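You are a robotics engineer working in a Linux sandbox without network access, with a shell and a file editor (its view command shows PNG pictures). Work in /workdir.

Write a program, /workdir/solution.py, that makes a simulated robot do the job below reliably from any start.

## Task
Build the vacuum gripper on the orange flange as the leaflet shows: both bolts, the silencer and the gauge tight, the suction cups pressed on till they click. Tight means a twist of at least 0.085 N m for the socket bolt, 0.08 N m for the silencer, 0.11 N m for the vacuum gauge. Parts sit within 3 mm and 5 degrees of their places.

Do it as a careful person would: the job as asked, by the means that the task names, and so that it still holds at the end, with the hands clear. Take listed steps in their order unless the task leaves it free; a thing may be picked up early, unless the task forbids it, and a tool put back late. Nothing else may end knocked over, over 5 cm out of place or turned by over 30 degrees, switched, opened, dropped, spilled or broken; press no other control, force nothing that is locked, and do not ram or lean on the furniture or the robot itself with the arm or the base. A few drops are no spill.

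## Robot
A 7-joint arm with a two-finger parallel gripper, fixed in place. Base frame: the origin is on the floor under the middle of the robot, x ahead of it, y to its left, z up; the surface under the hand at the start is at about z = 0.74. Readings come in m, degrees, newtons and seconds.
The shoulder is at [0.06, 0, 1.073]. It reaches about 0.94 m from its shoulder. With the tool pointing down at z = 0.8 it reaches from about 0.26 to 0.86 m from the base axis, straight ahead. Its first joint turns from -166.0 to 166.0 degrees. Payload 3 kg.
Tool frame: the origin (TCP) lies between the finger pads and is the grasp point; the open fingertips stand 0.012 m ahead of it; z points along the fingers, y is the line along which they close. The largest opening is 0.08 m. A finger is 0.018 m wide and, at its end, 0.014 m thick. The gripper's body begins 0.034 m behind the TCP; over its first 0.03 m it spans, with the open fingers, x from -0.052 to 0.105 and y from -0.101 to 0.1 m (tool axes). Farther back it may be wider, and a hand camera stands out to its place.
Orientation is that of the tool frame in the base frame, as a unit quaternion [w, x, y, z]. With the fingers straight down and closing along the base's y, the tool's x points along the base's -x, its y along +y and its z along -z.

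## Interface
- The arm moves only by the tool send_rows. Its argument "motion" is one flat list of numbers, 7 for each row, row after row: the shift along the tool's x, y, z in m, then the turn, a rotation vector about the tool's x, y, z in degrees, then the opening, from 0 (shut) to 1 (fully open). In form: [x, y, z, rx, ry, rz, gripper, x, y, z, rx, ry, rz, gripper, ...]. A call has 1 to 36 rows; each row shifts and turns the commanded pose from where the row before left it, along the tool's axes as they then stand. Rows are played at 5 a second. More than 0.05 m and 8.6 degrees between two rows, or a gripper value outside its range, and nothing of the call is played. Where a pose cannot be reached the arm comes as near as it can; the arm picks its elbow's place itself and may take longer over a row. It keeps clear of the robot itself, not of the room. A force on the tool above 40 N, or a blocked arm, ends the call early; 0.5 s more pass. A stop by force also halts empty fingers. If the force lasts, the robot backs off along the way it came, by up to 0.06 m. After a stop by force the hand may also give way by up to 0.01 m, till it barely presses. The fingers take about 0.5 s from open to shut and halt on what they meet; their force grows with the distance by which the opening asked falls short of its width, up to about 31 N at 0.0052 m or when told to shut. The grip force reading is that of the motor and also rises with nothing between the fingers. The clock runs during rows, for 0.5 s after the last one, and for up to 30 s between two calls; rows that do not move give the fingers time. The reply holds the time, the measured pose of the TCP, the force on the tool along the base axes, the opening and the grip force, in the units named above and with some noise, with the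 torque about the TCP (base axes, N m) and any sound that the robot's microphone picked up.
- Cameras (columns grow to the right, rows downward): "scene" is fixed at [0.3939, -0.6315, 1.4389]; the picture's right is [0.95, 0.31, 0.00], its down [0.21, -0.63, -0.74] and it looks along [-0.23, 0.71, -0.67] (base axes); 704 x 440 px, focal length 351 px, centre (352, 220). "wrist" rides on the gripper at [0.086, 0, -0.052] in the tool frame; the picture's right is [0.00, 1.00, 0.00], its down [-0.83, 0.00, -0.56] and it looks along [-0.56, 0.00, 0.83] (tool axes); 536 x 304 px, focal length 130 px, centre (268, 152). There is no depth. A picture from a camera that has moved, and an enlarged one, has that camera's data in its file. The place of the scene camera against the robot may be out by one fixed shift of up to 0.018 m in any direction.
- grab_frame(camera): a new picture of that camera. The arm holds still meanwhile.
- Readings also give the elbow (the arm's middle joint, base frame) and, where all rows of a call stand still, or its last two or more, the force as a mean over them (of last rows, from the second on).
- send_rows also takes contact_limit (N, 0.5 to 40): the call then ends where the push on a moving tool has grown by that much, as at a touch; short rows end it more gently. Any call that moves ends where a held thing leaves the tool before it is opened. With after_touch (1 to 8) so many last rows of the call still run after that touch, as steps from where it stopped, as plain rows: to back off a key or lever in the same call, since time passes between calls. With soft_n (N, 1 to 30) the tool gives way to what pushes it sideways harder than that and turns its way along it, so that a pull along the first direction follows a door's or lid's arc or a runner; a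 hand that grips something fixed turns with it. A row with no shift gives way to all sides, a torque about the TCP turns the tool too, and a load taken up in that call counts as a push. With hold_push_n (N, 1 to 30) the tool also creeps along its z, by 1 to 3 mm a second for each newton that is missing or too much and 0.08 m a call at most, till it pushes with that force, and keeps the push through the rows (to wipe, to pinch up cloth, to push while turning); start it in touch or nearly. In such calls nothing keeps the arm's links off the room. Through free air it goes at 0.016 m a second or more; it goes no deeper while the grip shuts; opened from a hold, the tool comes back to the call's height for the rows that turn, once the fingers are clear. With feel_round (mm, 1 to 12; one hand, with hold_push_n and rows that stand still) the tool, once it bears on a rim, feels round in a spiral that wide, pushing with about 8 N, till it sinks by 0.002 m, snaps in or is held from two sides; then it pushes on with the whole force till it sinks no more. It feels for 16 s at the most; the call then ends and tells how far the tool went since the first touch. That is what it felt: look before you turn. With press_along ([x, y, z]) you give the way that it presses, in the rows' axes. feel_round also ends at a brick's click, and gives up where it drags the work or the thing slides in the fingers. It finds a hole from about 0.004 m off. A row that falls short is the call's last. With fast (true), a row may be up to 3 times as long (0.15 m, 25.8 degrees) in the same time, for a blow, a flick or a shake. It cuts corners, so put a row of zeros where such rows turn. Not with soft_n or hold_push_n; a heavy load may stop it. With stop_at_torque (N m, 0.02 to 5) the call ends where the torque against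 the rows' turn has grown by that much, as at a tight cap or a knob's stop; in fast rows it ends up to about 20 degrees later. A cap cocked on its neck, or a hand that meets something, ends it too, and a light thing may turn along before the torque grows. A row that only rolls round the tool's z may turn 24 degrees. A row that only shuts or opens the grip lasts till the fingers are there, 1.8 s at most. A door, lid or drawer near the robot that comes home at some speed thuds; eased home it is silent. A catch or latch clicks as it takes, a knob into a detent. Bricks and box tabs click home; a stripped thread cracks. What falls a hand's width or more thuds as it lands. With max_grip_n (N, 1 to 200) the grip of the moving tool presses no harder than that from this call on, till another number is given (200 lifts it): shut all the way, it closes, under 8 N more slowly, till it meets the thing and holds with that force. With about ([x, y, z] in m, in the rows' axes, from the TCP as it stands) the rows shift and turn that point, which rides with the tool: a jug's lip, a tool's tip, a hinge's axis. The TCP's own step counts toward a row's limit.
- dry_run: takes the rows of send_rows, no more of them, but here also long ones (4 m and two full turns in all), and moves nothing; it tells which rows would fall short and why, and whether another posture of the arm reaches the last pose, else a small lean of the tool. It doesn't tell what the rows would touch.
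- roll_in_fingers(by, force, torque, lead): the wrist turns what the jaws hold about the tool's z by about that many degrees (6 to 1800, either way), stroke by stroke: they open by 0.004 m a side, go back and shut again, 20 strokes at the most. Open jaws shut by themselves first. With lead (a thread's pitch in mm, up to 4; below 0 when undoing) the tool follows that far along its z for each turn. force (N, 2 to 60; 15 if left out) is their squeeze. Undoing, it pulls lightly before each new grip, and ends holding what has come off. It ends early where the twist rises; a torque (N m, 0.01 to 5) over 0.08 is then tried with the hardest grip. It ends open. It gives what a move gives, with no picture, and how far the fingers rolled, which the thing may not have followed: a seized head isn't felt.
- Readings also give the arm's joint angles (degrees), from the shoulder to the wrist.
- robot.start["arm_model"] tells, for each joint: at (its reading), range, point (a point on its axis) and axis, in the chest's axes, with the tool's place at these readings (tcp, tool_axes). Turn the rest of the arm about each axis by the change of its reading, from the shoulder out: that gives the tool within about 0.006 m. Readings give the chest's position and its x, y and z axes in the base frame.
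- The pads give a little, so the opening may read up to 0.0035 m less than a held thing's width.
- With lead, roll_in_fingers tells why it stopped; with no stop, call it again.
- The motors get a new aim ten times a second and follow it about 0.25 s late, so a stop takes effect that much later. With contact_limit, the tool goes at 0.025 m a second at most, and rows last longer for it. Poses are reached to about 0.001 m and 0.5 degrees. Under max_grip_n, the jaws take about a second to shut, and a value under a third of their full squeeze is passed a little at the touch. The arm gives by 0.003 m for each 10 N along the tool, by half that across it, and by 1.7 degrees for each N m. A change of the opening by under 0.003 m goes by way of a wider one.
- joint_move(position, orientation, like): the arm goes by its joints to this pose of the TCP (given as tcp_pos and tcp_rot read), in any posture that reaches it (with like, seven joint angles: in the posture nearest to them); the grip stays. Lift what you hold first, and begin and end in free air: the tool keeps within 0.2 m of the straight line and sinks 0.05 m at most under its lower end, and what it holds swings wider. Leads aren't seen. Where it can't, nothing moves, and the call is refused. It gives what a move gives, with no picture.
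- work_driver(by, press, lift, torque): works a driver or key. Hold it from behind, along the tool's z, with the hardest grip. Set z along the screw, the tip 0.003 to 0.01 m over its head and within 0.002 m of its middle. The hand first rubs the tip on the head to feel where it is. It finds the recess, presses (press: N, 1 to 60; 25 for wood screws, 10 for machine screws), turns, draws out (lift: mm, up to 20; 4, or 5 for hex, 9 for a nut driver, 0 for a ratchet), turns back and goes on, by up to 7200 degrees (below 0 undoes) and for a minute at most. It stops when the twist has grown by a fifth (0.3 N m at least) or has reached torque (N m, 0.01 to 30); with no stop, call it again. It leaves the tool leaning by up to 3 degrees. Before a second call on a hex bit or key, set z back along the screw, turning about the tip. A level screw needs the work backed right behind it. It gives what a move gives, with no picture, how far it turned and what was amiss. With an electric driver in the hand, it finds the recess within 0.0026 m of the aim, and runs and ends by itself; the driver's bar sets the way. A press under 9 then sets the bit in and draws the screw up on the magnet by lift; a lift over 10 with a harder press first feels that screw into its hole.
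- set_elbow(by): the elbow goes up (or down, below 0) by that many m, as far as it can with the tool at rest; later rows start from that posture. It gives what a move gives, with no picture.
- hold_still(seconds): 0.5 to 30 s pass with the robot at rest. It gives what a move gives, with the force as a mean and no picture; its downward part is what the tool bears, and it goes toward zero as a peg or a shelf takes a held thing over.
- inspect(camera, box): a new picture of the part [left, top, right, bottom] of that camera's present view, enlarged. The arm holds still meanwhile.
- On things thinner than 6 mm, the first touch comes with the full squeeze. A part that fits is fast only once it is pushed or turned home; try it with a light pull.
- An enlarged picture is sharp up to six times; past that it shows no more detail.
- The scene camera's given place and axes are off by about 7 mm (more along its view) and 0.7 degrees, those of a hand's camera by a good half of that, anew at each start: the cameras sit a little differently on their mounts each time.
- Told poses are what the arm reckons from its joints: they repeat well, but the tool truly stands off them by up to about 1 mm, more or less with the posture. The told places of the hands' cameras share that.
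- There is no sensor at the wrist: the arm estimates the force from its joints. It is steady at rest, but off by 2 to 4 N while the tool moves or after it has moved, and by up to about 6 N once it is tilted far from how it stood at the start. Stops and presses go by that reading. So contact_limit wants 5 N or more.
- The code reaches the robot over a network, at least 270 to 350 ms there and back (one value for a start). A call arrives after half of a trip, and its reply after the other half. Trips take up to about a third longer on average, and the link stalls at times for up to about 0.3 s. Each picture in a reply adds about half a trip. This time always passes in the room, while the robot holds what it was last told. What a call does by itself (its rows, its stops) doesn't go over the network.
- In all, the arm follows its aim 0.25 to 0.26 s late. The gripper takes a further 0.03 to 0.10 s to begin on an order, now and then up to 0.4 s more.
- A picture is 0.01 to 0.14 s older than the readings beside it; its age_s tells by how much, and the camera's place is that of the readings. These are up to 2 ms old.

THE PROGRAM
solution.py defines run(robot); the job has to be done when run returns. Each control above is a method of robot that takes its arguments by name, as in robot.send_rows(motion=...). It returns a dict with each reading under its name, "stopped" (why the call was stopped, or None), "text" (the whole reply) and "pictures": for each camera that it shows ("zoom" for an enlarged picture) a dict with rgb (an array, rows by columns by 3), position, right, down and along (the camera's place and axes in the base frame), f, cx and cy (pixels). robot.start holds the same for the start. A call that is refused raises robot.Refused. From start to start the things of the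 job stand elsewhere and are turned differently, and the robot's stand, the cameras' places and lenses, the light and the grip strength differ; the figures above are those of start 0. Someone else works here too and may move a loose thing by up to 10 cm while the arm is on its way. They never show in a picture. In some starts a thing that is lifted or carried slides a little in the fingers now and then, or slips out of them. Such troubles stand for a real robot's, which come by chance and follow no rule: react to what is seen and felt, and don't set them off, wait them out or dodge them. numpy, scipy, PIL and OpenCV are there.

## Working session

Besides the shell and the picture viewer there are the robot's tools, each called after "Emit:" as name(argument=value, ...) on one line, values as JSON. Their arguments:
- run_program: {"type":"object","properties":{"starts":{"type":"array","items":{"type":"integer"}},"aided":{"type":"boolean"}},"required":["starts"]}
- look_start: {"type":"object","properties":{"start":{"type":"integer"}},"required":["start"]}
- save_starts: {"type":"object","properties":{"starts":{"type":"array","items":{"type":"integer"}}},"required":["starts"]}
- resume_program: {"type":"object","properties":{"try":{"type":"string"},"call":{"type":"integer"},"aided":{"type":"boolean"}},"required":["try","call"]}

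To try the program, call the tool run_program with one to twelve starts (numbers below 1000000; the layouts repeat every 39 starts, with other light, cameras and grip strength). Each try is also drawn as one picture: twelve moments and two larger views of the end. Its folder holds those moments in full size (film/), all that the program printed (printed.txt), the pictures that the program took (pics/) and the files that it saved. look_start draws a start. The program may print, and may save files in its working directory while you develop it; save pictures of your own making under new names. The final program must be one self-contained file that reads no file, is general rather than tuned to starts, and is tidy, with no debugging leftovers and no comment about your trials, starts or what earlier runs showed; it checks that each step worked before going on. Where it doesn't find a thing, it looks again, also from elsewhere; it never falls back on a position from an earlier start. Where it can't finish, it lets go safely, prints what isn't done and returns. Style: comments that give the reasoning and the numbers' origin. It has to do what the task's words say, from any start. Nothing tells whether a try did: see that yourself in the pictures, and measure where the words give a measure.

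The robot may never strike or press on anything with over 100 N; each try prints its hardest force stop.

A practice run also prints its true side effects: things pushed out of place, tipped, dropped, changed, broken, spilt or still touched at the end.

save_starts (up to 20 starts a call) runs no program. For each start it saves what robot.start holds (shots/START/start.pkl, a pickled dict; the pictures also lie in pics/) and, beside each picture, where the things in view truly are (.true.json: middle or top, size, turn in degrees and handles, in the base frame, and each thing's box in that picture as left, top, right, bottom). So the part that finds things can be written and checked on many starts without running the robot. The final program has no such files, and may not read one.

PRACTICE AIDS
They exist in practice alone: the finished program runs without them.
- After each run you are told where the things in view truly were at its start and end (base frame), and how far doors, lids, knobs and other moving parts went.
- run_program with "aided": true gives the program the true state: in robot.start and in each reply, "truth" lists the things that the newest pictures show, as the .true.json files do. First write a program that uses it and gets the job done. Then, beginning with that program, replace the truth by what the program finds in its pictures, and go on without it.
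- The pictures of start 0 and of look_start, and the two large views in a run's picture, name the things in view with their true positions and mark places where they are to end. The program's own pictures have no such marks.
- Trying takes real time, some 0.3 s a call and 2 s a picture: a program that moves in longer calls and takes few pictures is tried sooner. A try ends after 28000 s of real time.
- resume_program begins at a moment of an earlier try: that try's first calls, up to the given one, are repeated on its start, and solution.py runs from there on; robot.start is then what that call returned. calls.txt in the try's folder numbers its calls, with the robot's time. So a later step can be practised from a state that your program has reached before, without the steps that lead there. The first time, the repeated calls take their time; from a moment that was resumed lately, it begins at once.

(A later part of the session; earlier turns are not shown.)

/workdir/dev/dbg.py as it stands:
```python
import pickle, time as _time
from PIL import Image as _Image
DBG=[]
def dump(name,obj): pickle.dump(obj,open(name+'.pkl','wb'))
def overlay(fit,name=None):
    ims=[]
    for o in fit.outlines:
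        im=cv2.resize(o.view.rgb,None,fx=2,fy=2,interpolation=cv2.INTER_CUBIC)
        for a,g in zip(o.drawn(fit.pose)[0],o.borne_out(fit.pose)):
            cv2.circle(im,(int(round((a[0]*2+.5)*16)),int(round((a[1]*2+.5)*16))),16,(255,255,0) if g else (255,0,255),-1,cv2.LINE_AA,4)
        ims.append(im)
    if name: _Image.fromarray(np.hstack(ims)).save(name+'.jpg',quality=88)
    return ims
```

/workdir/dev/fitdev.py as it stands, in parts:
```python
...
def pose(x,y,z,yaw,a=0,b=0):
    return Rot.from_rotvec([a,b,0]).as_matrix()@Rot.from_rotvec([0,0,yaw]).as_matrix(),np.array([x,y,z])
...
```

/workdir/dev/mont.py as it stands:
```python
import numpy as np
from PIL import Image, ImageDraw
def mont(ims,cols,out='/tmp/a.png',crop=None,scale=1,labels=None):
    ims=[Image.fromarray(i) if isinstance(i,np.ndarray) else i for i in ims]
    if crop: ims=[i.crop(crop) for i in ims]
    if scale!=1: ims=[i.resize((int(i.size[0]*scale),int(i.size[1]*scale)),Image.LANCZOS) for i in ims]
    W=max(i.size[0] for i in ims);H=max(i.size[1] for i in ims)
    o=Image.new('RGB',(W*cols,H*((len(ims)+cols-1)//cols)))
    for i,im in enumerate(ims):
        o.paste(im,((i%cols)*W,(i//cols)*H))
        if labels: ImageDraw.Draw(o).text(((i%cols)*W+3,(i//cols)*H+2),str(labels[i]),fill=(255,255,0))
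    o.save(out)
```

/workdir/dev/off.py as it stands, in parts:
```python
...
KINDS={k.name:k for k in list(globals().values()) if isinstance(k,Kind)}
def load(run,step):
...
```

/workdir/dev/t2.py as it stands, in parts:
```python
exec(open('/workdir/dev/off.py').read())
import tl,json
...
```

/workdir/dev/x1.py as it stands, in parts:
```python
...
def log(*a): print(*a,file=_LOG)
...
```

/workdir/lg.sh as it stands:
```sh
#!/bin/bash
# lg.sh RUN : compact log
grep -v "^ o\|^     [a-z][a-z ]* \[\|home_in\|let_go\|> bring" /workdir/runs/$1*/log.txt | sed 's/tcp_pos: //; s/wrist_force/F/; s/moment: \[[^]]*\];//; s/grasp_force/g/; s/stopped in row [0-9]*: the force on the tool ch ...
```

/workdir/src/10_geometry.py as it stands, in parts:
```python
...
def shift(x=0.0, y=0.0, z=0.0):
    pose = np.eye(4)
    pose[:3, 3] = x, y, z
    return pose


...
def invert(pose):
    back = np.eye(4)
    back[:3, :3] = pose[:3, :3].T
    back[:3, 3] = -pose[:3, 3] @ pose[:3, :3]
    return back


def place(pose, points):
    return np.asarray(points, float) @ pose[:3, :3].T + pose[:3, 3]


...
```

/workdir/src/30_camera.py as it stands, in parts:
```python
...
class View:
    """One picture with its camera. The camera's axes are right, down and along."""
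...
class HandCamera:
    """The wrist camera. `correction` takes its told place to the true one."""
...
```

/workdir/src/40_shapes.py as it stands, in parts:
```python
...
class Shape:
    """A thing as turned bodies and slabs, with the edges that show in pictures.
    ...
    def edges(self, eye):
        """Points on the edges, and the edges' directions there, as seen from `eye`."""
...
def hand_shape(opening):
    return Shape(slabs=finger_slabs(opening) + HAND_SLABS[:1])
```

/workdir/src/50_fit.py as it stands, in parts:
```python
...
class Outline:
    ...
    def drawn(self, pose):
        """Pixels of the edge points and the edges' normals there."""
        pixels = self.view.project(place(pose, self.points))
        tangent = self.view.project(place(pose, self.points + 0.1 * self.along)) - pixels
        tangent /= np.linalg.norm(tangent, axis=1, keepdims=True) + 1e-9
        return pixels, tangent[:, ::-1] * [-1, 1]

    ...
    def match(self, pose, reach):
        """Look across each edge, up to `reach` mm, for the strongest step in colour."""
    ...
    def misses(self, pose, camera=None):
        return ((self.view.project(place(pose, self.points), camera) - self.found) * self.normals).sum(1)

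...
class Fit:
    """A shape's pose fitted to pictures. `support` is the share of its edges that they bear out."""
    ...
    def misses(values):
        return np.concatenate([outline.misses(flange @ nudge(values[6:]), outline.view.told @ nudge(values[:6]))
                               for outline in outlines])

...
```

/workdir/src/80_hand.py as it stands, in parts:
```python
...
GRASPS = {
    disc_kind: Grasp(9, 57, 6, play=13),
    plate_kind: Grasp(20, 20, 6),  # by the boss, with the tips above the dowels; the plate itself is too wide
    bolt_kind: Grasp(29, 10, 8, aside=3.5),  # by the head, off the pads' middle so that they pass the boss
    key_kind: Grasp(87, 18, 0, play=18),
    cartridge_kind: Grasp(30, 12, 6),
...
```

```bash
cd /workdir && sed -i 's/\\|home_in\\|let_go\\|> bring/\\|^  home_in\\|^> let_go\\|^> bring/' lg.sh; grep -B7 TROUBLE runs/022_start0/log.txt | cut -c1-250; echo; grep -B22 -m1 TROUBLE runs/022_start4/log.txt | cut -c1-250;  grep -A22 -m1 TROUBLE runs/022_start4/log.txt | cut -c1-250; ./lg.sh 022_start3 130 | sed -n '/==== 15/,$p'; grep -c snap runs/022_start*/log.txt
```

```text
> bring gripper plate t=930 call=400
 o170 check_grip CUP 0.68 [ 0.02  0.05  0.04 -0.19  0.1   0.  ]
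 o171 check_grip CUP 0.68 [ 0.94  0.02 -0.91 -0.14  0.07  0.  ]
 o172 bring PLATE 0.81 [ 0.3   0.47  0.21  0.    0.   -0.01]
 o173 check_grip CUP 0.67 [-0.01 -0.   -0.   -0.01  0.03  0.  ]
 o174 check_grip CUP 0.68 [ 0.92  0.01 -0.96 -0.02 -0.    0.  ]
 o175 bring PLATE 0.80 [-0.01  0.18 -0.    0.    0.    0.  ]
!! TROUBLE the arm did not get where it was sent (it fell short) ['mount', 'insert', 'bring', 'home_in']

  t=213.6 send_rows {'contact_limit': 10} 
     tcp_pos: [0.6803, 0.1493, 0.7769]; wrist_force: [-0.7, -0.2, 4.6]; moment: [-0.15, 0.05, -0.19]; width: 0.0109; grasp_force: 28.6
> let_go  t=214 call=134
> pick gripper plate t=219 call=137 [284. 751. 763.] tilt 0 yaw -7 lean 0 depth 6
 o44 fit_resting PLATE 0.91 [ 0.29  1.5   0.13  0.    0.   -0.04]
 o45 fit_resting PLATE 0.91 [-0.04 -0.16  0.14  0.    0.   -0.04]
 o46 fit_resting PLATE 0.89 [-0.19 -0.08  0.09  0.    0.    0.01]
  home_in [-0.04  0.08  0.5 ] 8.9s
 o47 fit_resting PLATE 0.90 [ 0.01  0.01  0.08  0.    0.   -0.02]
 o48 check_grip PLATE 0.88 [ 0.02 -0.03  0.08 -0.36  0.05 -0.77]
 o49 check_grip PLATE 0.88 [ 0.03 -0.03  0.08 -0.36  0.05 -0.77]
> bring flange t=245 call=155
 o50 check_grip PLATE 0.88 [ 0.07 -0.04  0.37 -0.    0.03 -1.32]
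 o51 check_grip PLATE 0.87 [ 0.07 -0.03 -0.61 -0.    0.04 -1.32]
 o52 bring FLANGE 0.82 [ 0.06 -0.3  -0.02  0.    0.   -0.01]
 o53 check_grip PLATE 0.88 [ 0.02  0.02  0.04  0.01 -0.01  0.02]
 o54 check_grip PLATE 0.88 [ 0.02  0.02  0.04  0.01 -0.01  0.01]
 o55 bring FLANGE 0.85 [-0.02  0.03  0.17  0.    0.    0.03]
  home_in [-0.13  0.39  0.14] 23.9s
  t=283.6 send_rows {'contact_limit': 14} 
     tcp_pos: [0.5092, 0.5307, 0.8311]; wrist_force: [-2.6, -3.9, 8.8]; moment: [0.01, 0.07, 0.08]; width: 0.0196; grasp_force: 28.9
> let_go  t=284 call=182
!! TROUBLE the arm did not get where it was sent (it fell short) ['fit_plate', 'mount', 'leave', 'withdraw']
!! TROUBLE the arm did not get where it was sent (it fell short) ['fit_plate', 'mount', 'leave', 'withdraw']
> recover  t=289 call=185
> survey t=294
     drilled block [714. 506. 751.] tilt 0 1.23
     hex key [758. 483. 793.] tilt 0 0.00
     peg board [612. 349. 749.] tilt 0 1.17
     gauge stand [473. 671. 744.] tilt 0 1.21
     suction cup [617. 561. 753.] tilt 0 1.18
     suction cup [813. 328. 753.] tilt 0 1.10
     suction cup [555. 266. 753.] tilt 0 1.05
     suction cup [322. 531. 753.] tilt 0 1.04
     vacuum gauge [385. 624. 753.] tilt 0 0.88
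     silencer [424. 404. 754.] tilt 0 1.06
     ejector cartridge [681. 149. 758.] tilt 0 1.12
     socket bolt [615. 462. 756.] tilt 0 1.16
     socket bolt [663. 436. 756.] tilt 0 1.14
!! TROUBLE no loose gripper plate is to be seen ['attempt', 'fit_plate', 'mount', 'fetch']
> recover  t=308 call=208
> survey t=321
     drilled block [714. 506. 751.] tilt 0 1.14
     hex key [758. 483. 793.] tilt 0 0.00
     peg board [612. 349. 750.] tilt 0 1.13
     gauge stand [473. 671. 745.] tilt 0 1.17
==== 15 suction cup 4 t=1121 call=469
> pick suction cup t=1121 call=469 [ 694. -462.  755.] tilt 180 yaw 174 lean 0 depth 9
> put_down  t=1136 call=481
  t=1144.3 send_rows {'contact_limit': 10} 
     [0.5728, -0.1663, 0.7716]; F: [0.0, 1.2, 3.6];  width: 0.0139; g: 40.4
> survey t=1149
> pick suction cup t=1170 call=509 [ 573. -166.  754.] tilt 180 yaw 172 lean 56 depth 9
> put_down  t=1196 call=525
  t=1206.7 send_rows {'contact_limit': 10} 
     [0.5778, -0.1847, 0.7599]; F: [-2.8, 2.0, 6.6];  width: 0.0138; g: 40.5
> survey t=1213
> pick suction cup t=1234 call=557 [ 596. -189.  752.] tilt 80 yaw 151 lean 45 depth 7
> put_down  t=1262 call=575
  t=1275.0 send_rows {'contact_limit': 10} STOP:touch
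     [0.6341, -0.1092, 0.7698]; F: [-0.7, 0.2, -0.3];  width: 0.0286; g: 39.8
> pick suction cup t=1279 call=582 [ 635. -103.  753.] tilt 0 yaw 210 lean 0 depth -2
  t=1311.5 send_rows {'contact_limit': 18} 
     [0.5266, -0.3343, 0.8727]; F: [-3.1, 4.8, 15.5];  width: 0.0284; g: 39.8
  t=1327.5 send_rows {'contact_limit': 18} 
     [0.5272, -0.3339, 0.872]; F: [-0.6, 3.8, 15.0];  width: 0.0284; g: 40.0
> feel_in  t=1328 call=619
  t=1332.4 send_rows {'hold_push_n': 18, 'feel_round': 3, 'press_along': [-0.0073604304691926685, -0.0002673385213456406, 0.999972
     [0.5247, -0.3343, 0.8668]; F: [1.0, 1.1, -0.5]; mean force: [0.6, 2.07, 8.66];  width: 0.0282; g: 40.3; the tool went since t
  height suction cup [40.59  0.83] want 40.3
END t= 1338.9
runs/022_start0/log.txt:4
runs/022_start2/log.txt:4
runs/022_start3/log.txt:3
runs/022_start4/log.txt:0
runs/022_start5/log.txt:2
```

```bash
cd /workdir && tail -52 runs/022_start3/log.txt | cut -c1-420; grep -h home_in runs/022_start[235]/log.txt | awk '{print $NF}' | sort -n | tr '\n' ' '
```

```text
     hex key [ 386. -649.  793.] tilt 0 0.00
     peg board [ 315. -506.  749.] tilt 0 1.25
     gauge stand [ 666. -401.  745.] tilt 0 1.09
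     suction cup [ 596. -189.  752.] tilt 80 0.93
> pick suction cup t=1234 call=557 [ 596. -189.  752.] tilt 80 yaw 151 lean 45 depth 7
 o206 fit_resting CUP 0.82 [-0.04 -0.8   1.    0.4  -0.15 -1.24]
 o207 fit_resting CUP 0.82 [ 0.29  0.18  1.01  0.38 -0.15 -1.21]
 o208 fit_resting CUP 0.77 [ 0.11 -0.14  0.93 -0.05 -0.03  0.21]
  home_in [ 0.01 -0.24 -0.14] 9.2s
 o209 fit_resting CUP 0.68 [-0.04  0.09 -0.42 -0.29 -0.24 -0.26]
 o210 check_grip CUP 0.69 [0.05 0.14 0.17 0.16 1.32 0.  ]
 o211 check_grip CUP 0.70 [-0.03 -0.38 -0.33  0.08 -0.51  0.  ]
> put_down  t=1262 call=575
  t=1275.0 send_rows {'contact_limit': 10} STOP:stopped in row 6: the force on the tool changed by as much a
     tcp_pos: [0.6341, -0.1092, 0.7698]; wrist_force: [-0.7, 0.2, -0.3]; moment: [-0.29, -0.1, 0.02]; width: 0.0286; grasp_force: 39.8
> let_go  t=1275 call=580
> pick suction cup t=1279 call=582 [ 635. -103.  753.] tilt 0 yaw 210 lean 0 depth -2
 o212 fit_resting CUP 0.87 [0.53 0.68 0.47 0.   0.   0.  ]
 o213 fit_resting CUP 0.87 [-0.1   0.04  0.44  0.    0.    0.  ]
 o214 fit_resting CUP 0.85 [-0.08  0.03  0.07  0.    0.    0.  ]
  home_in [-0.2  -0.06 -0.05] 5.3s
 o215 fit_resting CUP 0.82 [-0.07 -0.05  0.09  0.    0.    0.  ]
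 o216 check_grip CUP 0.58 [ 0.12  0.19  0.5  -0.02 -2.36  0.  ]
 o217 check_grip CUP 0.70 [ 1.09  0.13 -1.15  0.3   0.22  0.  ]
> bring gripper plate t=1294 call=594
 o218 check_grip CUP 0.72 [ 0.01  0.02 -0.02  0.    0.06  0.  ]
 o219 check_grip CUP 0.68 [ 0.91  0.04 -0.95 -0.06 -0.03  0.  ]
 o220 bring PLATE 0.79 [ 0.1  -0.07 -0.19  0.    0.   -0.  ]
 o221 check_grip CUP 0.70 [ 0.01 -0.   -0.01  0.03  0.    0.  ]
 o222 check_grip CUP 0.69 [ 0.93  0.01 -0.96  0.01 -0.04  0.  ]
 o223 bring PLATE 0.78 [ 0.05 -0.    0.14  0.    0.    0.03]
  home_in [-0.12 -0.49 -0.1 ] 8.1s
  t=1311.5 send_rows {'contact_limit': 18} 
     tcp_pos: [0.5266, -0.3343, 0.8727]; wrist_force: [-3.1, 4.8, 15.5]; moment: [-0.03, 0.1, -0.05]; width: 0.0284; grasp_force: 39.8
> bring gripper plate t=1313 call=607
 o224 check_grip CUP 0.69 [ 0.01 -0.01 -0.32 -0.21  0.76  0.  ]
 o225 check_grip CUP 0.68 [ 0.06 -0.02 -0.35 -0.19  0.78  0.  ]
 o226 bring PLATE 0.75 [-0.18 -0.   -0.2   0.    0.   -0.01]
 o227 check_grip CUP 0.67 [ 0.02  0.   -0.03  0.09  0.05  0.  ]
 o228 check_grip CUP 0.66 [ 0.99  0.   -1.    0.06  0.03  0.  ]
 o229 bring PLATE 0.76 [ 0.13 -0.04  0.31  0.    0.    0.01]
  home_in [ 0.38 -0.14  0.15] 7.8s
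  t=1327.5 send_rows {'contact_limit': 18} 
     tcp_pos: [0.5272, -0.3339, 0.872]; wrist_force: [-0.6, 3.8, 15.0]; moment: [-0.12, 0.21, -0.12]; width: 0.0284; grasp_force: 40.0
> feel_in  t=1328 call=619
  t=1332.4 send_rows {'hold_push_n': 18, 'feel_round': 3, 'press_along': [-0.0073604304691926685, -0.0002673385213456406, 0.9999728759288499]} STOP:stopped in row 5: it sank and bears again, or is held from t
     tcp_pos: [0.5247, -0.3343, 0.8668]; wrist_force: [1.0, 1.1, -0.5]; mean force: [0.6, 2.07, 8.66]; moment: [-0.16, 0.01, -0.11]; width: 0.0282; grasp_force: 40.3; the tool went since the first touch: [-0.0015, -0.0003, -0.0001]; heard: snap
> let_go  t=1332 call=620
 o230 height_over PLATE 0.74 [-0.16  0.05 -0.23  0.    0.   -0.09]
 o231 height_over CUP 0.83 [-0.02 -0.05  0.29  0.    0.    0.  ]
  height suction cup [40.59  0.83] want 40.3
END t= 1338.9
1.2s 1.3s 1.3s 1.3s 1.3s 1.3s 2.2s 2.3s 2.3s 2.6s 2.6s 2.7s 2.7s 2.7s 2.7s 2.7s 2.7s 2.7s 2.8s 2.8s 2.8s 2.9s 2.9s 3.0s 3.0s 3.0s 3.0s 3.0s 3.0s 3.1s 3.7s 3.8s 3.8s 3.9s 4.0s 5.0s 5.1s 5.1s 5.2s 5.2s 5.2s 5.2s 5.3s 5.3s 5.3s 5.3s 5.3s 5.4s 5.5s 5.5s 5.6s 5.6s 5.6s 5.8s 6.7s 7.5s 7.5s 7.6s 7.6s 7.7s 7.8s 7.8s 7.8s 7.9s 7.9s 7.9s 7.9s 7.9s 7.9s 8.0s 8.0s 8.1s 8.1s 8.1s 8.3s 9.2s 9.2s 9.2s 9.2s 9.3s 9.4s 9.4s 9.4s 9.4s 9.5s 9.6s 9.7s 9.7s 9.7s 9.9s 9.9s 10.3s 10.3s 10.3s 11.0s 12.5s 12.6s 12.7s 13.0s 13.1s 14.8s 14.8s 14.9s 16.1s 
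```

```bash
cd /workdir && python3 - <<'E'
from PIL import Image
import glob
fs=[glob.glob(f'runs/022_start3/o{n}_*')[0] for n in (215,216,217,221)]
ims=[Image.open(f) for f in fs]; ims=[im.crop((im.size[0]-1072+200,0,im.size[0]-200,608)) for im in ims]
o=Image.new('RGB',(672*2,608*2))
for i,im in enumerate(ims): o.paste(im,(672*(i%2),608*(i//2)))
o.save('/tmp/a.png')
E
```

```text
(no output)
```

View /tmp/a.png

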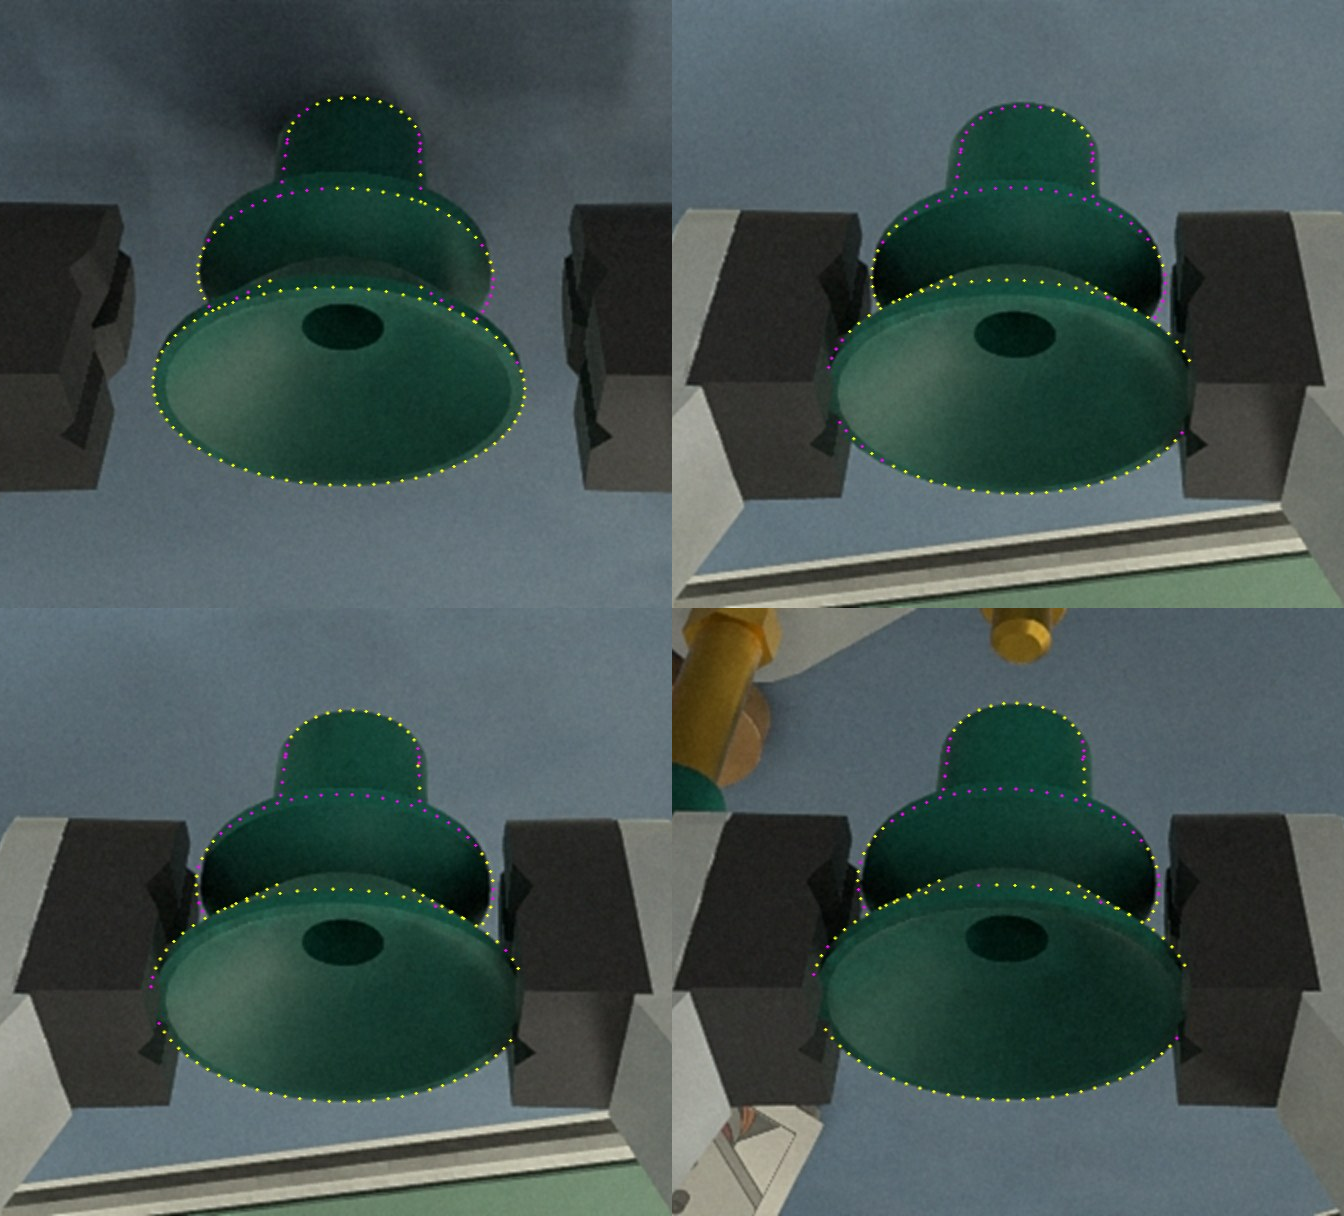

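```bash
cd /workdir && ls runs/022_start3/pics | head -8; cat $(ls runs/022_start3/pics/*.json | sed -n 20p); ls runs/022_start3/pics | wc -l; python3 - <<'E'
import re,glob,numpy as np
for f in sorted(glob.glob('runs/02[12]*/log.txt')):
    L=[l for l in open(f) if 'check_grip' in l and l.startswith(' o')]
    for a,b in zip(L[::2],L[1::2]):
        sa,sb=float(a.split()[3]),float(b.split()[3])
        v=np.array(a[a.index('[')+1:-2].split(),float)
        if sb>sa+.1 or sa<.6 or abs(v[:3]).max()>1.2 or abs(v[3:]).max()>2.5: print(f[5:16],a.strip(),'|',b.strip()[-48:])
E
```

```text
000_scene.json
000_scene.png
000_wrist.json
000_wrist.png
002_zoom.json
002_zoom.png
005_zoom.json
005_zoom.png
{"position": [0.2355, -0.4974, 1.0713], "right": [0.706, 0.7082, 0.0012], "down": [0.5838, -0.5831, 0.565], "along": [0.4008, -0.3981, -0.8251], "f": 346.9, "cx": 536.0, "cy": 101.3, "age_s": 0.015}460
021_start2/ o22 check_grip CUP 0.55 [ 0.01 -0.06 -0.17  0.12 -2.44  0.  ] | p CUP 0.73 [-0.27 -0.06 -0.22  0.21 -1.3   0.  ]
021_start4/ o42 check_grip PLATE 0.42 [-0.08  0.06  0.83  0.34  0.36 -0.1 ] | PLATE 0.42 [-0.17  0.05  0.1   0.43  0.15 -0.15]
021_start8/ o22 check_grip PLATE 0.41 [-0.09 -0.34 -0.09  0.14  0.69 -1.52] | PLATE 0.53 [-0.14 -0.18 -0.31  0.09  1.23 -2.39]
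021_start8/ o81 check_grip BOLT 0.83 [-0.03  0.1   0.61 -0.67 -2.54  0.  ] |  BOLT 0.81 [ 1.35 -0.01 -1.01 -0.75 -0.8   0.  ]
021_start8/ o170 check_grip BOLT 0.84 [-0.02  0.1   0.64 -0.4  -3.01  0.  ] |  BOLT 0.83 [ 1.37  0.03 -1.02 -0.41 -1.01  0.  ]
022_start0/ o66 check_grip KEY 0.83 [-0.17 -0.02 -0.1  -0.09 -0.52  0.15] | p KEY 0.93 [ 0.2  -0.06  0.42 -0.1  -0.34  0.19]
022_start0/ o140 check_grip CUP 0.57 [ 0.08  0.06  0.17 -0.38 -1.54  0.  ] | p CUP 0.60 [ 0.68  0.05 -0.47 -0.24  1.2   0.  ]
022_start0/ o145 check_grip CUP 0.58 [ 0.15  0.01 -0.1   0.05  0.03  0.  ] | p CUP 0.64 [-0.99 -0.06  0.34  0.29  0.19  0.  ]
022_start0/ o168 check_grip CUP 0.56 [ 0.14  0.17 -0.36 -0.76 -1.82  0.  ] | p CUP 0.68 [ 1.15 -0.05 -1.1   0.01  0.51  0.  ]
022_start2/ o194 check_grip CUP 0.62 [ 0.05 -0.08 -0.16  0.02 -2.51  0.  ] | p CUP 0.70 [-0.42 -0.01 -0.09 -0.05  0.46  0.  ]
022_start3/ o168 check_grip CUP 0.52 [ 0.1   0.17 -0.52 -0.42 -1.74  0.  ] | p CUP 0.66 [-0.64  0.22  0.06 -0.66  0.27  0.  ]
022_start3/ o170 check_grip CUP 0.57 [ 0.02  0.06  0.19 -0.25 -0.79  0.  ] | p CUP 0.67 [ 0.67  0.08 -0.48 -0.01 -1.67  0.  ]
022_start3/ o184 check_grip CUP 0.57 [ 0.04  0.01  0.02 -0.07 -0.13  0.  ] | p CUP 0.73 [ 1.41  0.04 -0.83  0.04  0.85  0.  ]
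022_start3/ o216 check_grip CUP 0.58 [ 0.12  0.19  0.5  -0.02 -2.36  0.  ] | p CUP 0.70 [ 1.09  0.13 -1.15  0.3   0.22  0.  ]
022_start5/ o22 check_grip CUP 0.65 [ 0.11  0.08 -0.58 -0.33 -2.1   0.  ] | p CUP 0.77 [-0.59 -0.08  0.54  0.13  0.43  0.  ]
022_start5/ o36 check_grip PLATE 0.43 [-0.05  0.14 -0.46  0.09  0.34  0.56] | PLATE 0.87 [ 0.07 -0.07  0.07  0.03  0.75  0.33]
022_start5/ o174 check_grip CUP 0.66 [ 0.07 -0.02 -0.34  0.04 -2.35  0.  ] | p CUP 0.77 [ 1.24 -0.01 -1.21  0.08  0.4   0.  ]
```

```bash
cd /workdir && cat > dev/shp.py <<'E'
exec(open('/workdir/dev/off.py').read())
import re,json,os
from PIL import Image
def pic(d,n,corr):
    j=json.load(open(f'{d}/pics/{n}.json')); p={k:np.array(v) if isinstance(v,list) else v for k,v in j.items()}
    p['rgb']=np.array(Image.open(f'{d}/pics/{n}.png').convert('RGB')); return View(p,corr)
def picks(name,runs='02[2-9]',tilt='0'):
    out=[]
    for d in sorted(glob.glob(f'/workdir/runs/{runs}*')):
        if not os.path.exists(d+'/state02.pkl'): continue
        corr=pickle.load(open(d+'/state02.pkl','rb'))['corr']; zs=sorted(int(f.split('/')[-1].split('_')[0]) for f in glob.glob(d+'/pics/*_zoom.json'))
        for l in open(d+'/log.txt'):
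            m=re.match(rf'> pick {name} t=\d+ call=(\d+) \[(.*)\] tilt {tilt} ',l)
            if m:
                ns=[z for z in zs if z>int(m[1])][:3]; vs=[pic(d,f'{z:03d}_zoom',corr) for z in ns]
                for v in vs: v.tool=v.told@invert(HandCamera.MOUNT); v.screens=[(hand_shape(GRASPS[KINDS[name]].opening),v.tool)]
                out.append((np.array(m[2].split(),float),vs))
    return out
def refine(name,make,p0,fixed=(),n=8,tilt='0'):
    k=KINDS[name]; P=picks(name,tilt=tilt)[:n]; p=dict(p0); poses=[]
    for mid,vs in P:
        poses.append(shift(*mid)@k.rests[0 if tilt=='0' else 1]@shift()); poses[-1][2,3]+=mid[2]-place(poses[-1],k.middle)[2]
    keys=[a for a in p if a not in fixed]
    for it in range(6):
        S=make(**p); rows=[];res=[];ws=[];sup=[];fits=[]
        for i,(mid,vs) in enumerate(P):
            f=Fit(S,poses[i],vs,(2,2,1,0,0,0)); poses[i]=f.pose; sup.append(f.support); fits.append(f)
            for o in f.outlines:
                eye=place(invert(f.pose),o.view.pose[:3,3]); pts=S.edges(eye)[0]
                idx=cKDTree(pts).query(o.points)[1]; r0=o.misses(f.pose)/o.scale; J=np.zeros((len(r0),len(keys)+3*len(P))); keep=o.points
                for c,a in enumerate(keys):
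                    q=make(**{**p,a:p[a]+.001}).edges(eye)[0]
                    if len(q)==len(pts): o.points=q[idx]; J[:,c]=(o.misses(f.pose)/o.scale-r0)/.001; o.points=keep
                for c in range(3): J[:,len(keys)+3*i+c]=(o.misses(shift(*np.eye(3)[c]*.01)@f.pose)/o.scale-r0)/.01
                rows.append(J);res.append(r0);ws.append(o.weights/(1+(r0/.25)**2))
        J,r,w=np.concatenate(rows),np.concatenate(res),np.concatenate(ws)
        d=-np.linalg.solve(J.T*w@J+np.eye(J.shape[1])*.5,J.T*w@r)
        for c,a in enumerate(keys): p[a]+=d[c]
    print(name,{a:round(float(b),2) for a,b in p.items()},'support',np.round(sup,2),'z',[round(x[2,3],1) for x in poses])
    return fits
def show(fits,n=2):
    ims=[]
    for f in fits[:n]:
        row=[]
        for o,im in zip(f.outlines,overlay(f)):
            c=o.drawn(f.pose)[0].mean(0)*2; x=int(np.clip(c[0]-240,0,1072-480)); y=int(np.clip(c[1]-240,0,608-480)); row.append(np.clip(im[y:y+480,x:x+480]*1.4,0,255).astype(np.uint8))
        ims.append(np.hstack(row))
    Image.fromarray(np.vstack(ims)).save('/tmp/a.png')
E
cat > /tmp/t.py <<'E'
exec(open('/workdir/dev/shp.py').read())
def cup(rn,z1,rb,z2,z3,rw,z4,R,z5,H,ri):
    return Shape(turned=[(0,0,[(rn,0),(rn,z1),(rb,z2),(rb,z3),(rw,z4),(R,z5),(R,H)])],rings=[(0,0,H,R),(0,0,z5,R),(0,0,H,ri),(0,0,z2,rb),(0,0,z3,rb),(0,0,0,rn)])
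f=refine('suction cup',cup,dict(rn=7.1,z1=11,rb=13,z2=14,z3=16,rw=8.5,z4=19.5,R=15,z5=24.5,H=26,ri=14),fixed=('z1','rw','z4'))
show(f)
E
python3 /tmp/t.py
```

```text
suction cup {'rn': 7.07, 'z1': 11.0, 'rb': 12.77, 'z2': 13.57, 'z3': 13.89, 'rw': 8.5, 'z4': 19.5, 'R': 14.77, 'z5': 24.68, 'H': 24.76, 'ri': 14.66} support [0.   0.92 1.   0.   0.84 0.96 0.91 0.  ] z [np.float64(739.1), np.float64(739.7), np.float64(740.3), np.float64(740.1), np.float64(739.5), np.float64(740.3), np.float64(740.5), np.float64(740.1)]<string>:46: RuntimeWarning: Mean of empty slice.
numpy/_core/_methods.py:136: RuntimeWarning: invalid value encountered in divide
  ret = um.true_divide(
Traceback (most recent call last):
  File "/tmp/t.py", line 5, in <module>
    show(f)
    ~~~~^^^
  File "<string>", line 46, in show
ValueError: cannot convert float NaN to integer
```

View /tmp/a.png

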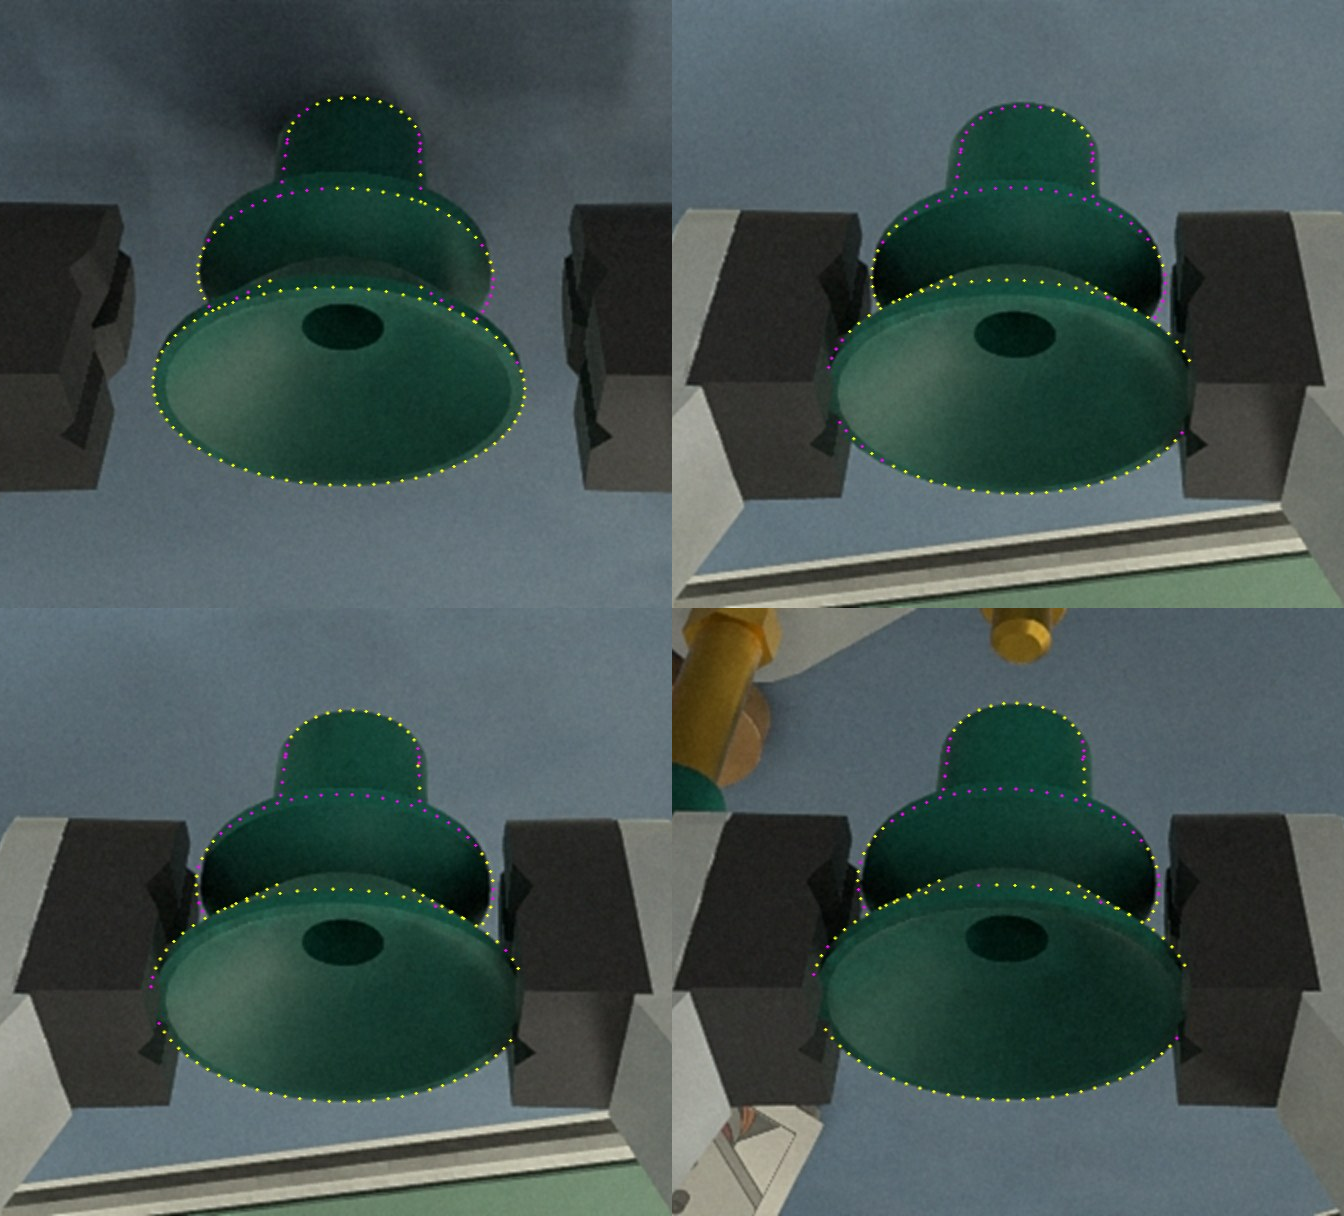

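```bash
cd /workdir && python3 - <<'E'
s=open('dev/shp.py').read()
s=s.replace("ns=[z for z in zs if z>int(m[1])][:3]","ns=[z for z,c in zip(zs,cs) if c>int(m[1])][:3]").replace("        for l in open(d+'/log.txt'):","        cs=[int(l.split()[0]) for l in open(d+'/calls.txt') if 'inspect' in l]\n        for l in open(d+'/log.txt'):")
open('dev/shp.py','w').write(s)
E
cat > /tmp/t.py <<'E'
exec(open('/workdir/dev/shp.py').read())
def cup(rn,z1,rb,z2,z3,rw,z4,R,z5,H,ri):
    return Shape(turned=[(0,0,[(rn,0),(rn,z1),(rb,z2),(rb,z3),(rw,z4),(R,z5),(R,H)])],rings=[(0,0,H,R),(0,0,z5,R),(0,0,z2,rb),(0,0,0,rn)])
f=refine('suction cup',cup,dict(rn=7.1,z1=11,rb=13,z2=14,z3=16,rw=8.5,z4=19.5,R=15,z5=24.5,H=26,ri=14),fixed=('z1','rw','z4','z3','ri'),n=12)
show(f)
E
python3 /tmp/t.py
```

```text
suction cup {'rn': 7.23, 'z1': 11.0, 'rb': 12.96, 'z2': 13.64, 'z3': 16.0, 'rw': 8.5, 'z4': 19.5, 'R': 15.0, 'z5': 24.71, 'H': 25.71, 'ri': 14.0} support [0.91 0.89 0.88 0.87 0.89 0.87 0.72 0.89 0.89 0.9  0.9  0.87] z [np.float64(740.1), np.float64(740.5), np.float64(740.6), np.float64(740.4), np.float64(740.4), np.float64(739.9), np.float64(740.0), np.float64(740.2), np.float64(740.0), np.float64(740.3), np.float64(740.6), np.float64(740.8)]
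```

View /tmp/a.png

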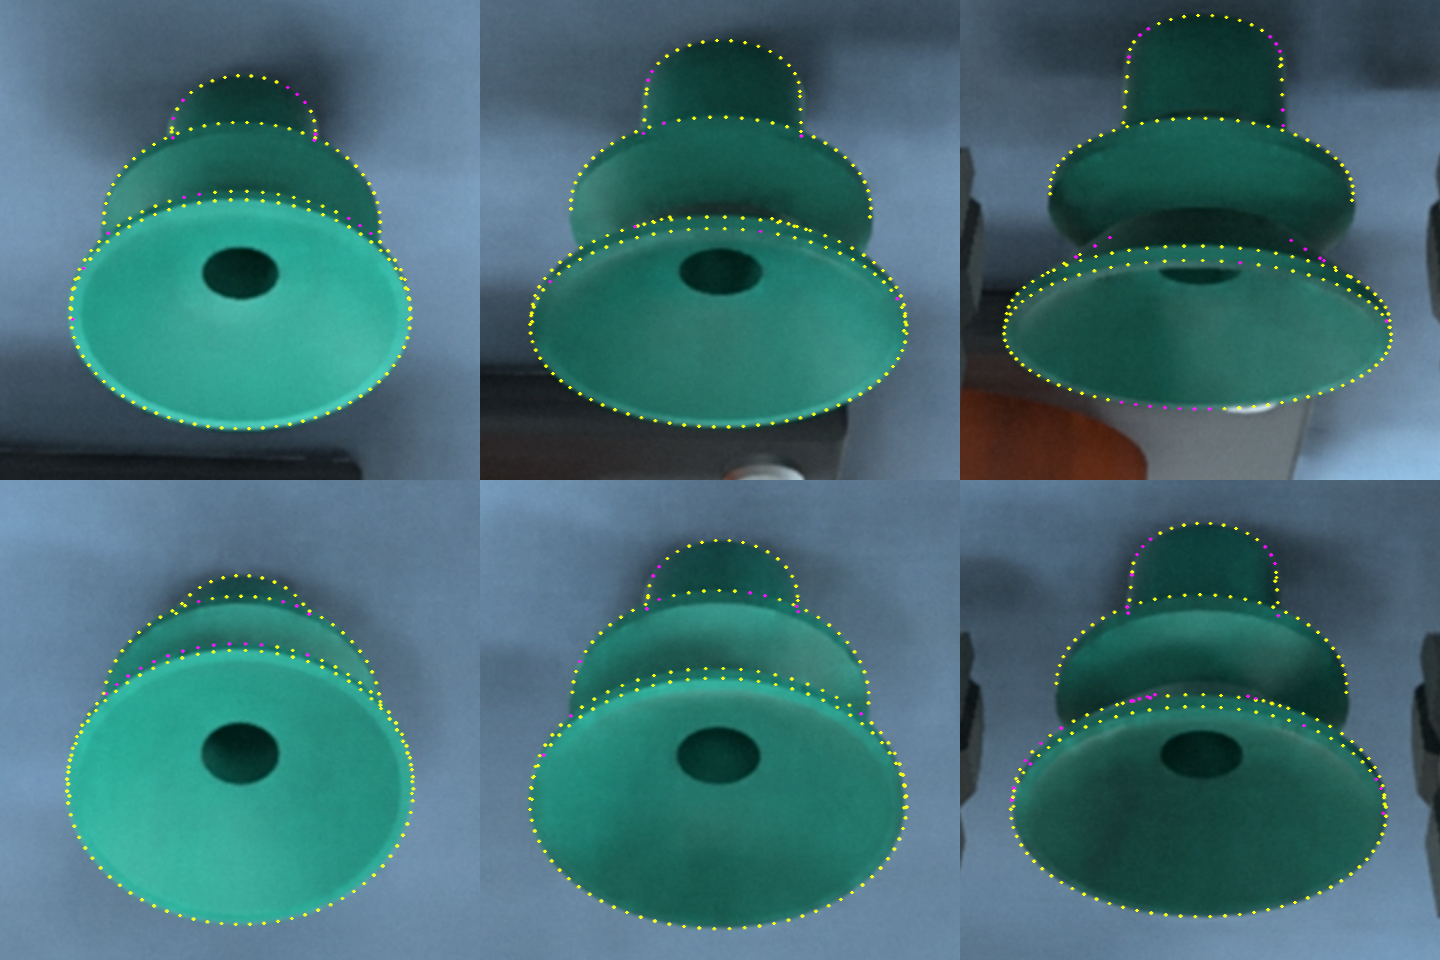

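```bash
cd /workdir && cat > /tmp/t.py <<'E'
exec(open('/workdir/dev/shp.py').read())
def cup(r0,rn,rb,z2,R,z5,H):
    return Shape(turned=[(0,0,[(r0,0),(rn,1),(rn,10.5),(rb,z2),(rb,15.3),(8.5,19.5),(R,z5),(R,H)])],rings=[(0,0,H,R),(0,0,z5,R),(0,0,z2,rb),(0,0,0,r0)])
f=refine('suction cup',cup,dict(r0=7,rn=7.4,rb=13,z2=13.8,R=15,z5=24.9,H=25.9),n=12); F=f[:1]
def bolt(r,z0,R,h,H,Rt,H2): return Shape(turned=[(0,0,[(r,z0),(r,h),(R,h),(R,H),(Rt,H2)])],rings=[(0,0,H,R),(0,0,h,R),(0,0,z0,r)])
F=refine('socket bolt',bolt,dict(r=2.95,z0=.5,R=4.95,h=26,H=31.6,Rt=4.5,H2=32),fixed=('Rt','H2'))[:1]
def cart(r0,z0,R,h,rh): return Shape(turned=[(0,0,[(r0,z0),(R,h),(4.5,36)])],rings=[(0,0,36,rh),(0,0,h,R),(0,0,z0,r0)])
F+=refine('ejector cartridge',cart,dict(r0=5.85,z0=1,R=5.95,h=34.5,rh=2.2))[:1]
def sil(R,z0,h): return Shape(turned=[(0,0,[(R,z0),(R,h),(11.8,27)])],rings=[(0,0,h,R),(0,0,z0,R)])
F+=refine('silencer',sil,dict(R=13,z0=0,h=25.7))[:1]
def gau(r,z0,R,z1,z2,rd,H): return Shape(turned=[(0,0,[(r,z0),(r,z1),(R,z1),(R,z2),(13.5,H)])],rings=[(0,0,H,rd),(0,0,z2,R),(0,0,z1,R),(0,0,z0,r)])
F+=refine('vacuum gauge',gau,dict(r=4.1,z0=0,R=14.6,z1=15,z2=25.5,rd=12.5,H=27))[:1]
show(F,4); im=Image.open('/tmp/a.png'); im.resize((1080,1440),Image.LANCZOS).save('/tmp/a.png')
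E
python3 /tmp/t.py | sed 's/np.float64//g'
```

```text
suction cup {'r0': 7.2, 'rn': 7.54, 'rb': 12.96, 'z2': 13.67, 'R': 15.0, 'z5': 24.74, 'H': 25.74} support [0.91 0.89 0.89 0.86 0.89 0.87 0.72 0.89 0.9  0.88 0.91 0.86] z [(740.1), (740.5), (740.6), (740.4), (740.4), (739.9), (740.0), (740.2), (740.0), (740.3), (740.6), (740.8)]
socket bolt {'r': 2.98, 'z0': 1.42, 'R': 4.82, 'h': 25.81, 'H': 31.53, 'Rt': 4.5, 'H2': 32.0} support [0.88 0.92 0.86 0.92 0.91 0.93 0.88 0.95] z [(740.1), (740.9), (740.4), (740.1), (740.5), (741.1), (740.6), (740.8)]
ejector cartridge {'r0': 5.87, 'z0': 0.72, 'R': 5.98, 'h': 34.4, 'rh': 2.21} support [0.97 0.97 0.96 0.98 0.96] z [(740.2), (740.2), (740.8), (739.8), (740.5)]
silencer {'R': 13.07, 'z0': 0.13, 'h': 25.63} support [0.75 0.88 0.93 0.9  0.85] z [(740.1), (740.0), (740.6), (740.1), (740.3)]
vacuum gauge {'r': 4.58, 'z0': 0.05, 'R': 14.8, 'z1': 15.1, 'z2': 25.26, 'rd': 12.59, 'H': 26.87} support [0.83 0.85 0.82 0.87] z [(740.5), (740.0), (740.8), (740.4)]
```

View /tmp/a.png

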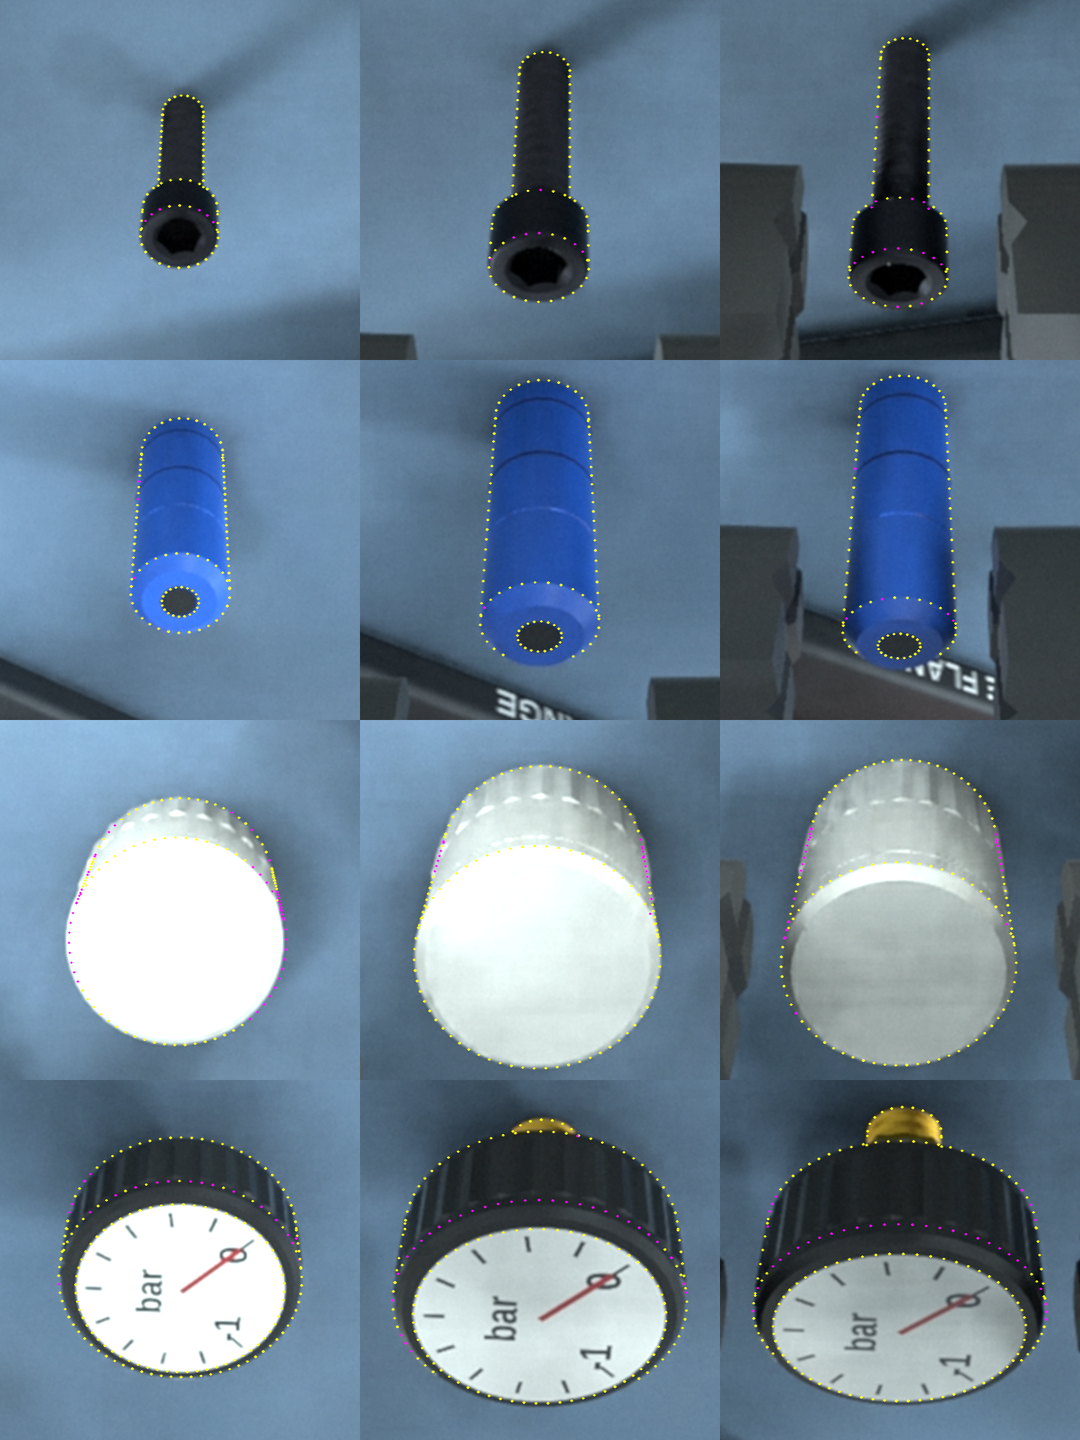

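```bash
cd /workdir && for s in 3 5; do sed -n '/==== 12/,$p' runs/022_start$s/log.txt | grep -A1 "contact_limit': 18\|height suc" | grep -v "^--\|====" | cut -c1-200; echo; done
```

```text
  t=1016.3 send_rows {'contact_limit': 18} 
     tcp_pos: [0.4647, -0.4727, 0.8663]; wrist_force: [-0.6, 2.6, 5.3]; moment: [-0.02, 0.08, -0.12]; width: 0.0284; grasp_force: 40.2; heard: snap
  height suction cup [40.47  0.74] want 40.3
  t=1059.3 send_rows {'contact_limit': 18} 
     tcp_pos: [0.4266, -0.4334, 0.8669]; wrist_force: [-3.8, 3.9, 8.5]; moment: [-0.04, -0.15, -0.06]; width: 0.0284; grasp_force: 39.7; heard: snap
  height suction cup [40.42  0.74] want 40.3
  t=1116.6 send_rows {'contact_limit': 18} STOP:stopped in row 7: the force on the tool changed by as much a
     tcp_pos: [0.5659, -0.3739, 0.8677]; wrist_force: [3.7, 0.0, 1.5]; moment: [-0.15, 0.15, -0.07]; width: 0.0284; grasp_force: 40.1
  height suction cup [41.21  0.79] want 40.3
  t=1311.5 send_rows {'contact_limit': 18} 
     tcp_pos: [0.5266, -0.3343, 0.8727]; wrist_force: [-3.1, 4.8, 15.5]; moment: [-0.03, 0.1, -0.05]; width: 0.0284; grasp_force: 39.8
  t=1327.5 send_rows {'contact_limit': 18} 
     tcp_pos: [0.5272, -0.3339, 0.872]; wrist_force: [-0.6, 3.8, 15.0]; moment: [-0.12, 0.21, -0.12]; width: 0.0284; grasp_force: 40.0
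  height suction cup [40.59  0.83] want 40.3
END t= 1338.9

  t=1001.2 send_rows {'contact_limit': 18} 
     tcp_pos: [0.2056, 0.6621, 0.8771]; wrist_force: [-1.8, -3.2, 6.1]; moment: [0.12, -0.06, -0.06]; width: 0.0283; grasp_force: 31.0; heard: snap
  height suction cup [40.61  0.85] want 40.3
  t=1058.2 send_rows {'contact_limit': 18} STOP:stopped in row 6: the force on the tool changed by as much a
     tcp_pos: [0.2054, 0.6084, 0.867]; wrist_force: [-1.4, -0.2, 2.4]; moment: [0.07, -0.09, -0.16]; width: 0.0283; grasp_force: 30.9
  height suction cup [41.51  0.72] want 40.3
  t=1090.6 send_rows {'contact_limit': 18} STOP:stopped in row 6: the force on the tool changed by as much a
     tcp_pos: [0.0655, 0.6643, 0.8702]; wrist_force: [-2.2, 0.0, -0.5]; moment: [-0.19, -0.13, -0.16]; width: 0.0283; grasp_force: 31.3
  t=1102.1 send_rows {'contact_limit': 18} 
     tcp_pos: [0.0655, 0.6641, 0.8657]; wrist_force: [0.0, -4.9, 6.6]; moment: [0.12, 0.3, -0.09]; width: 0.0283; grasp_force: 30.1; heard: snap
  height suction cup [40.32  0.84] want 40.3
```

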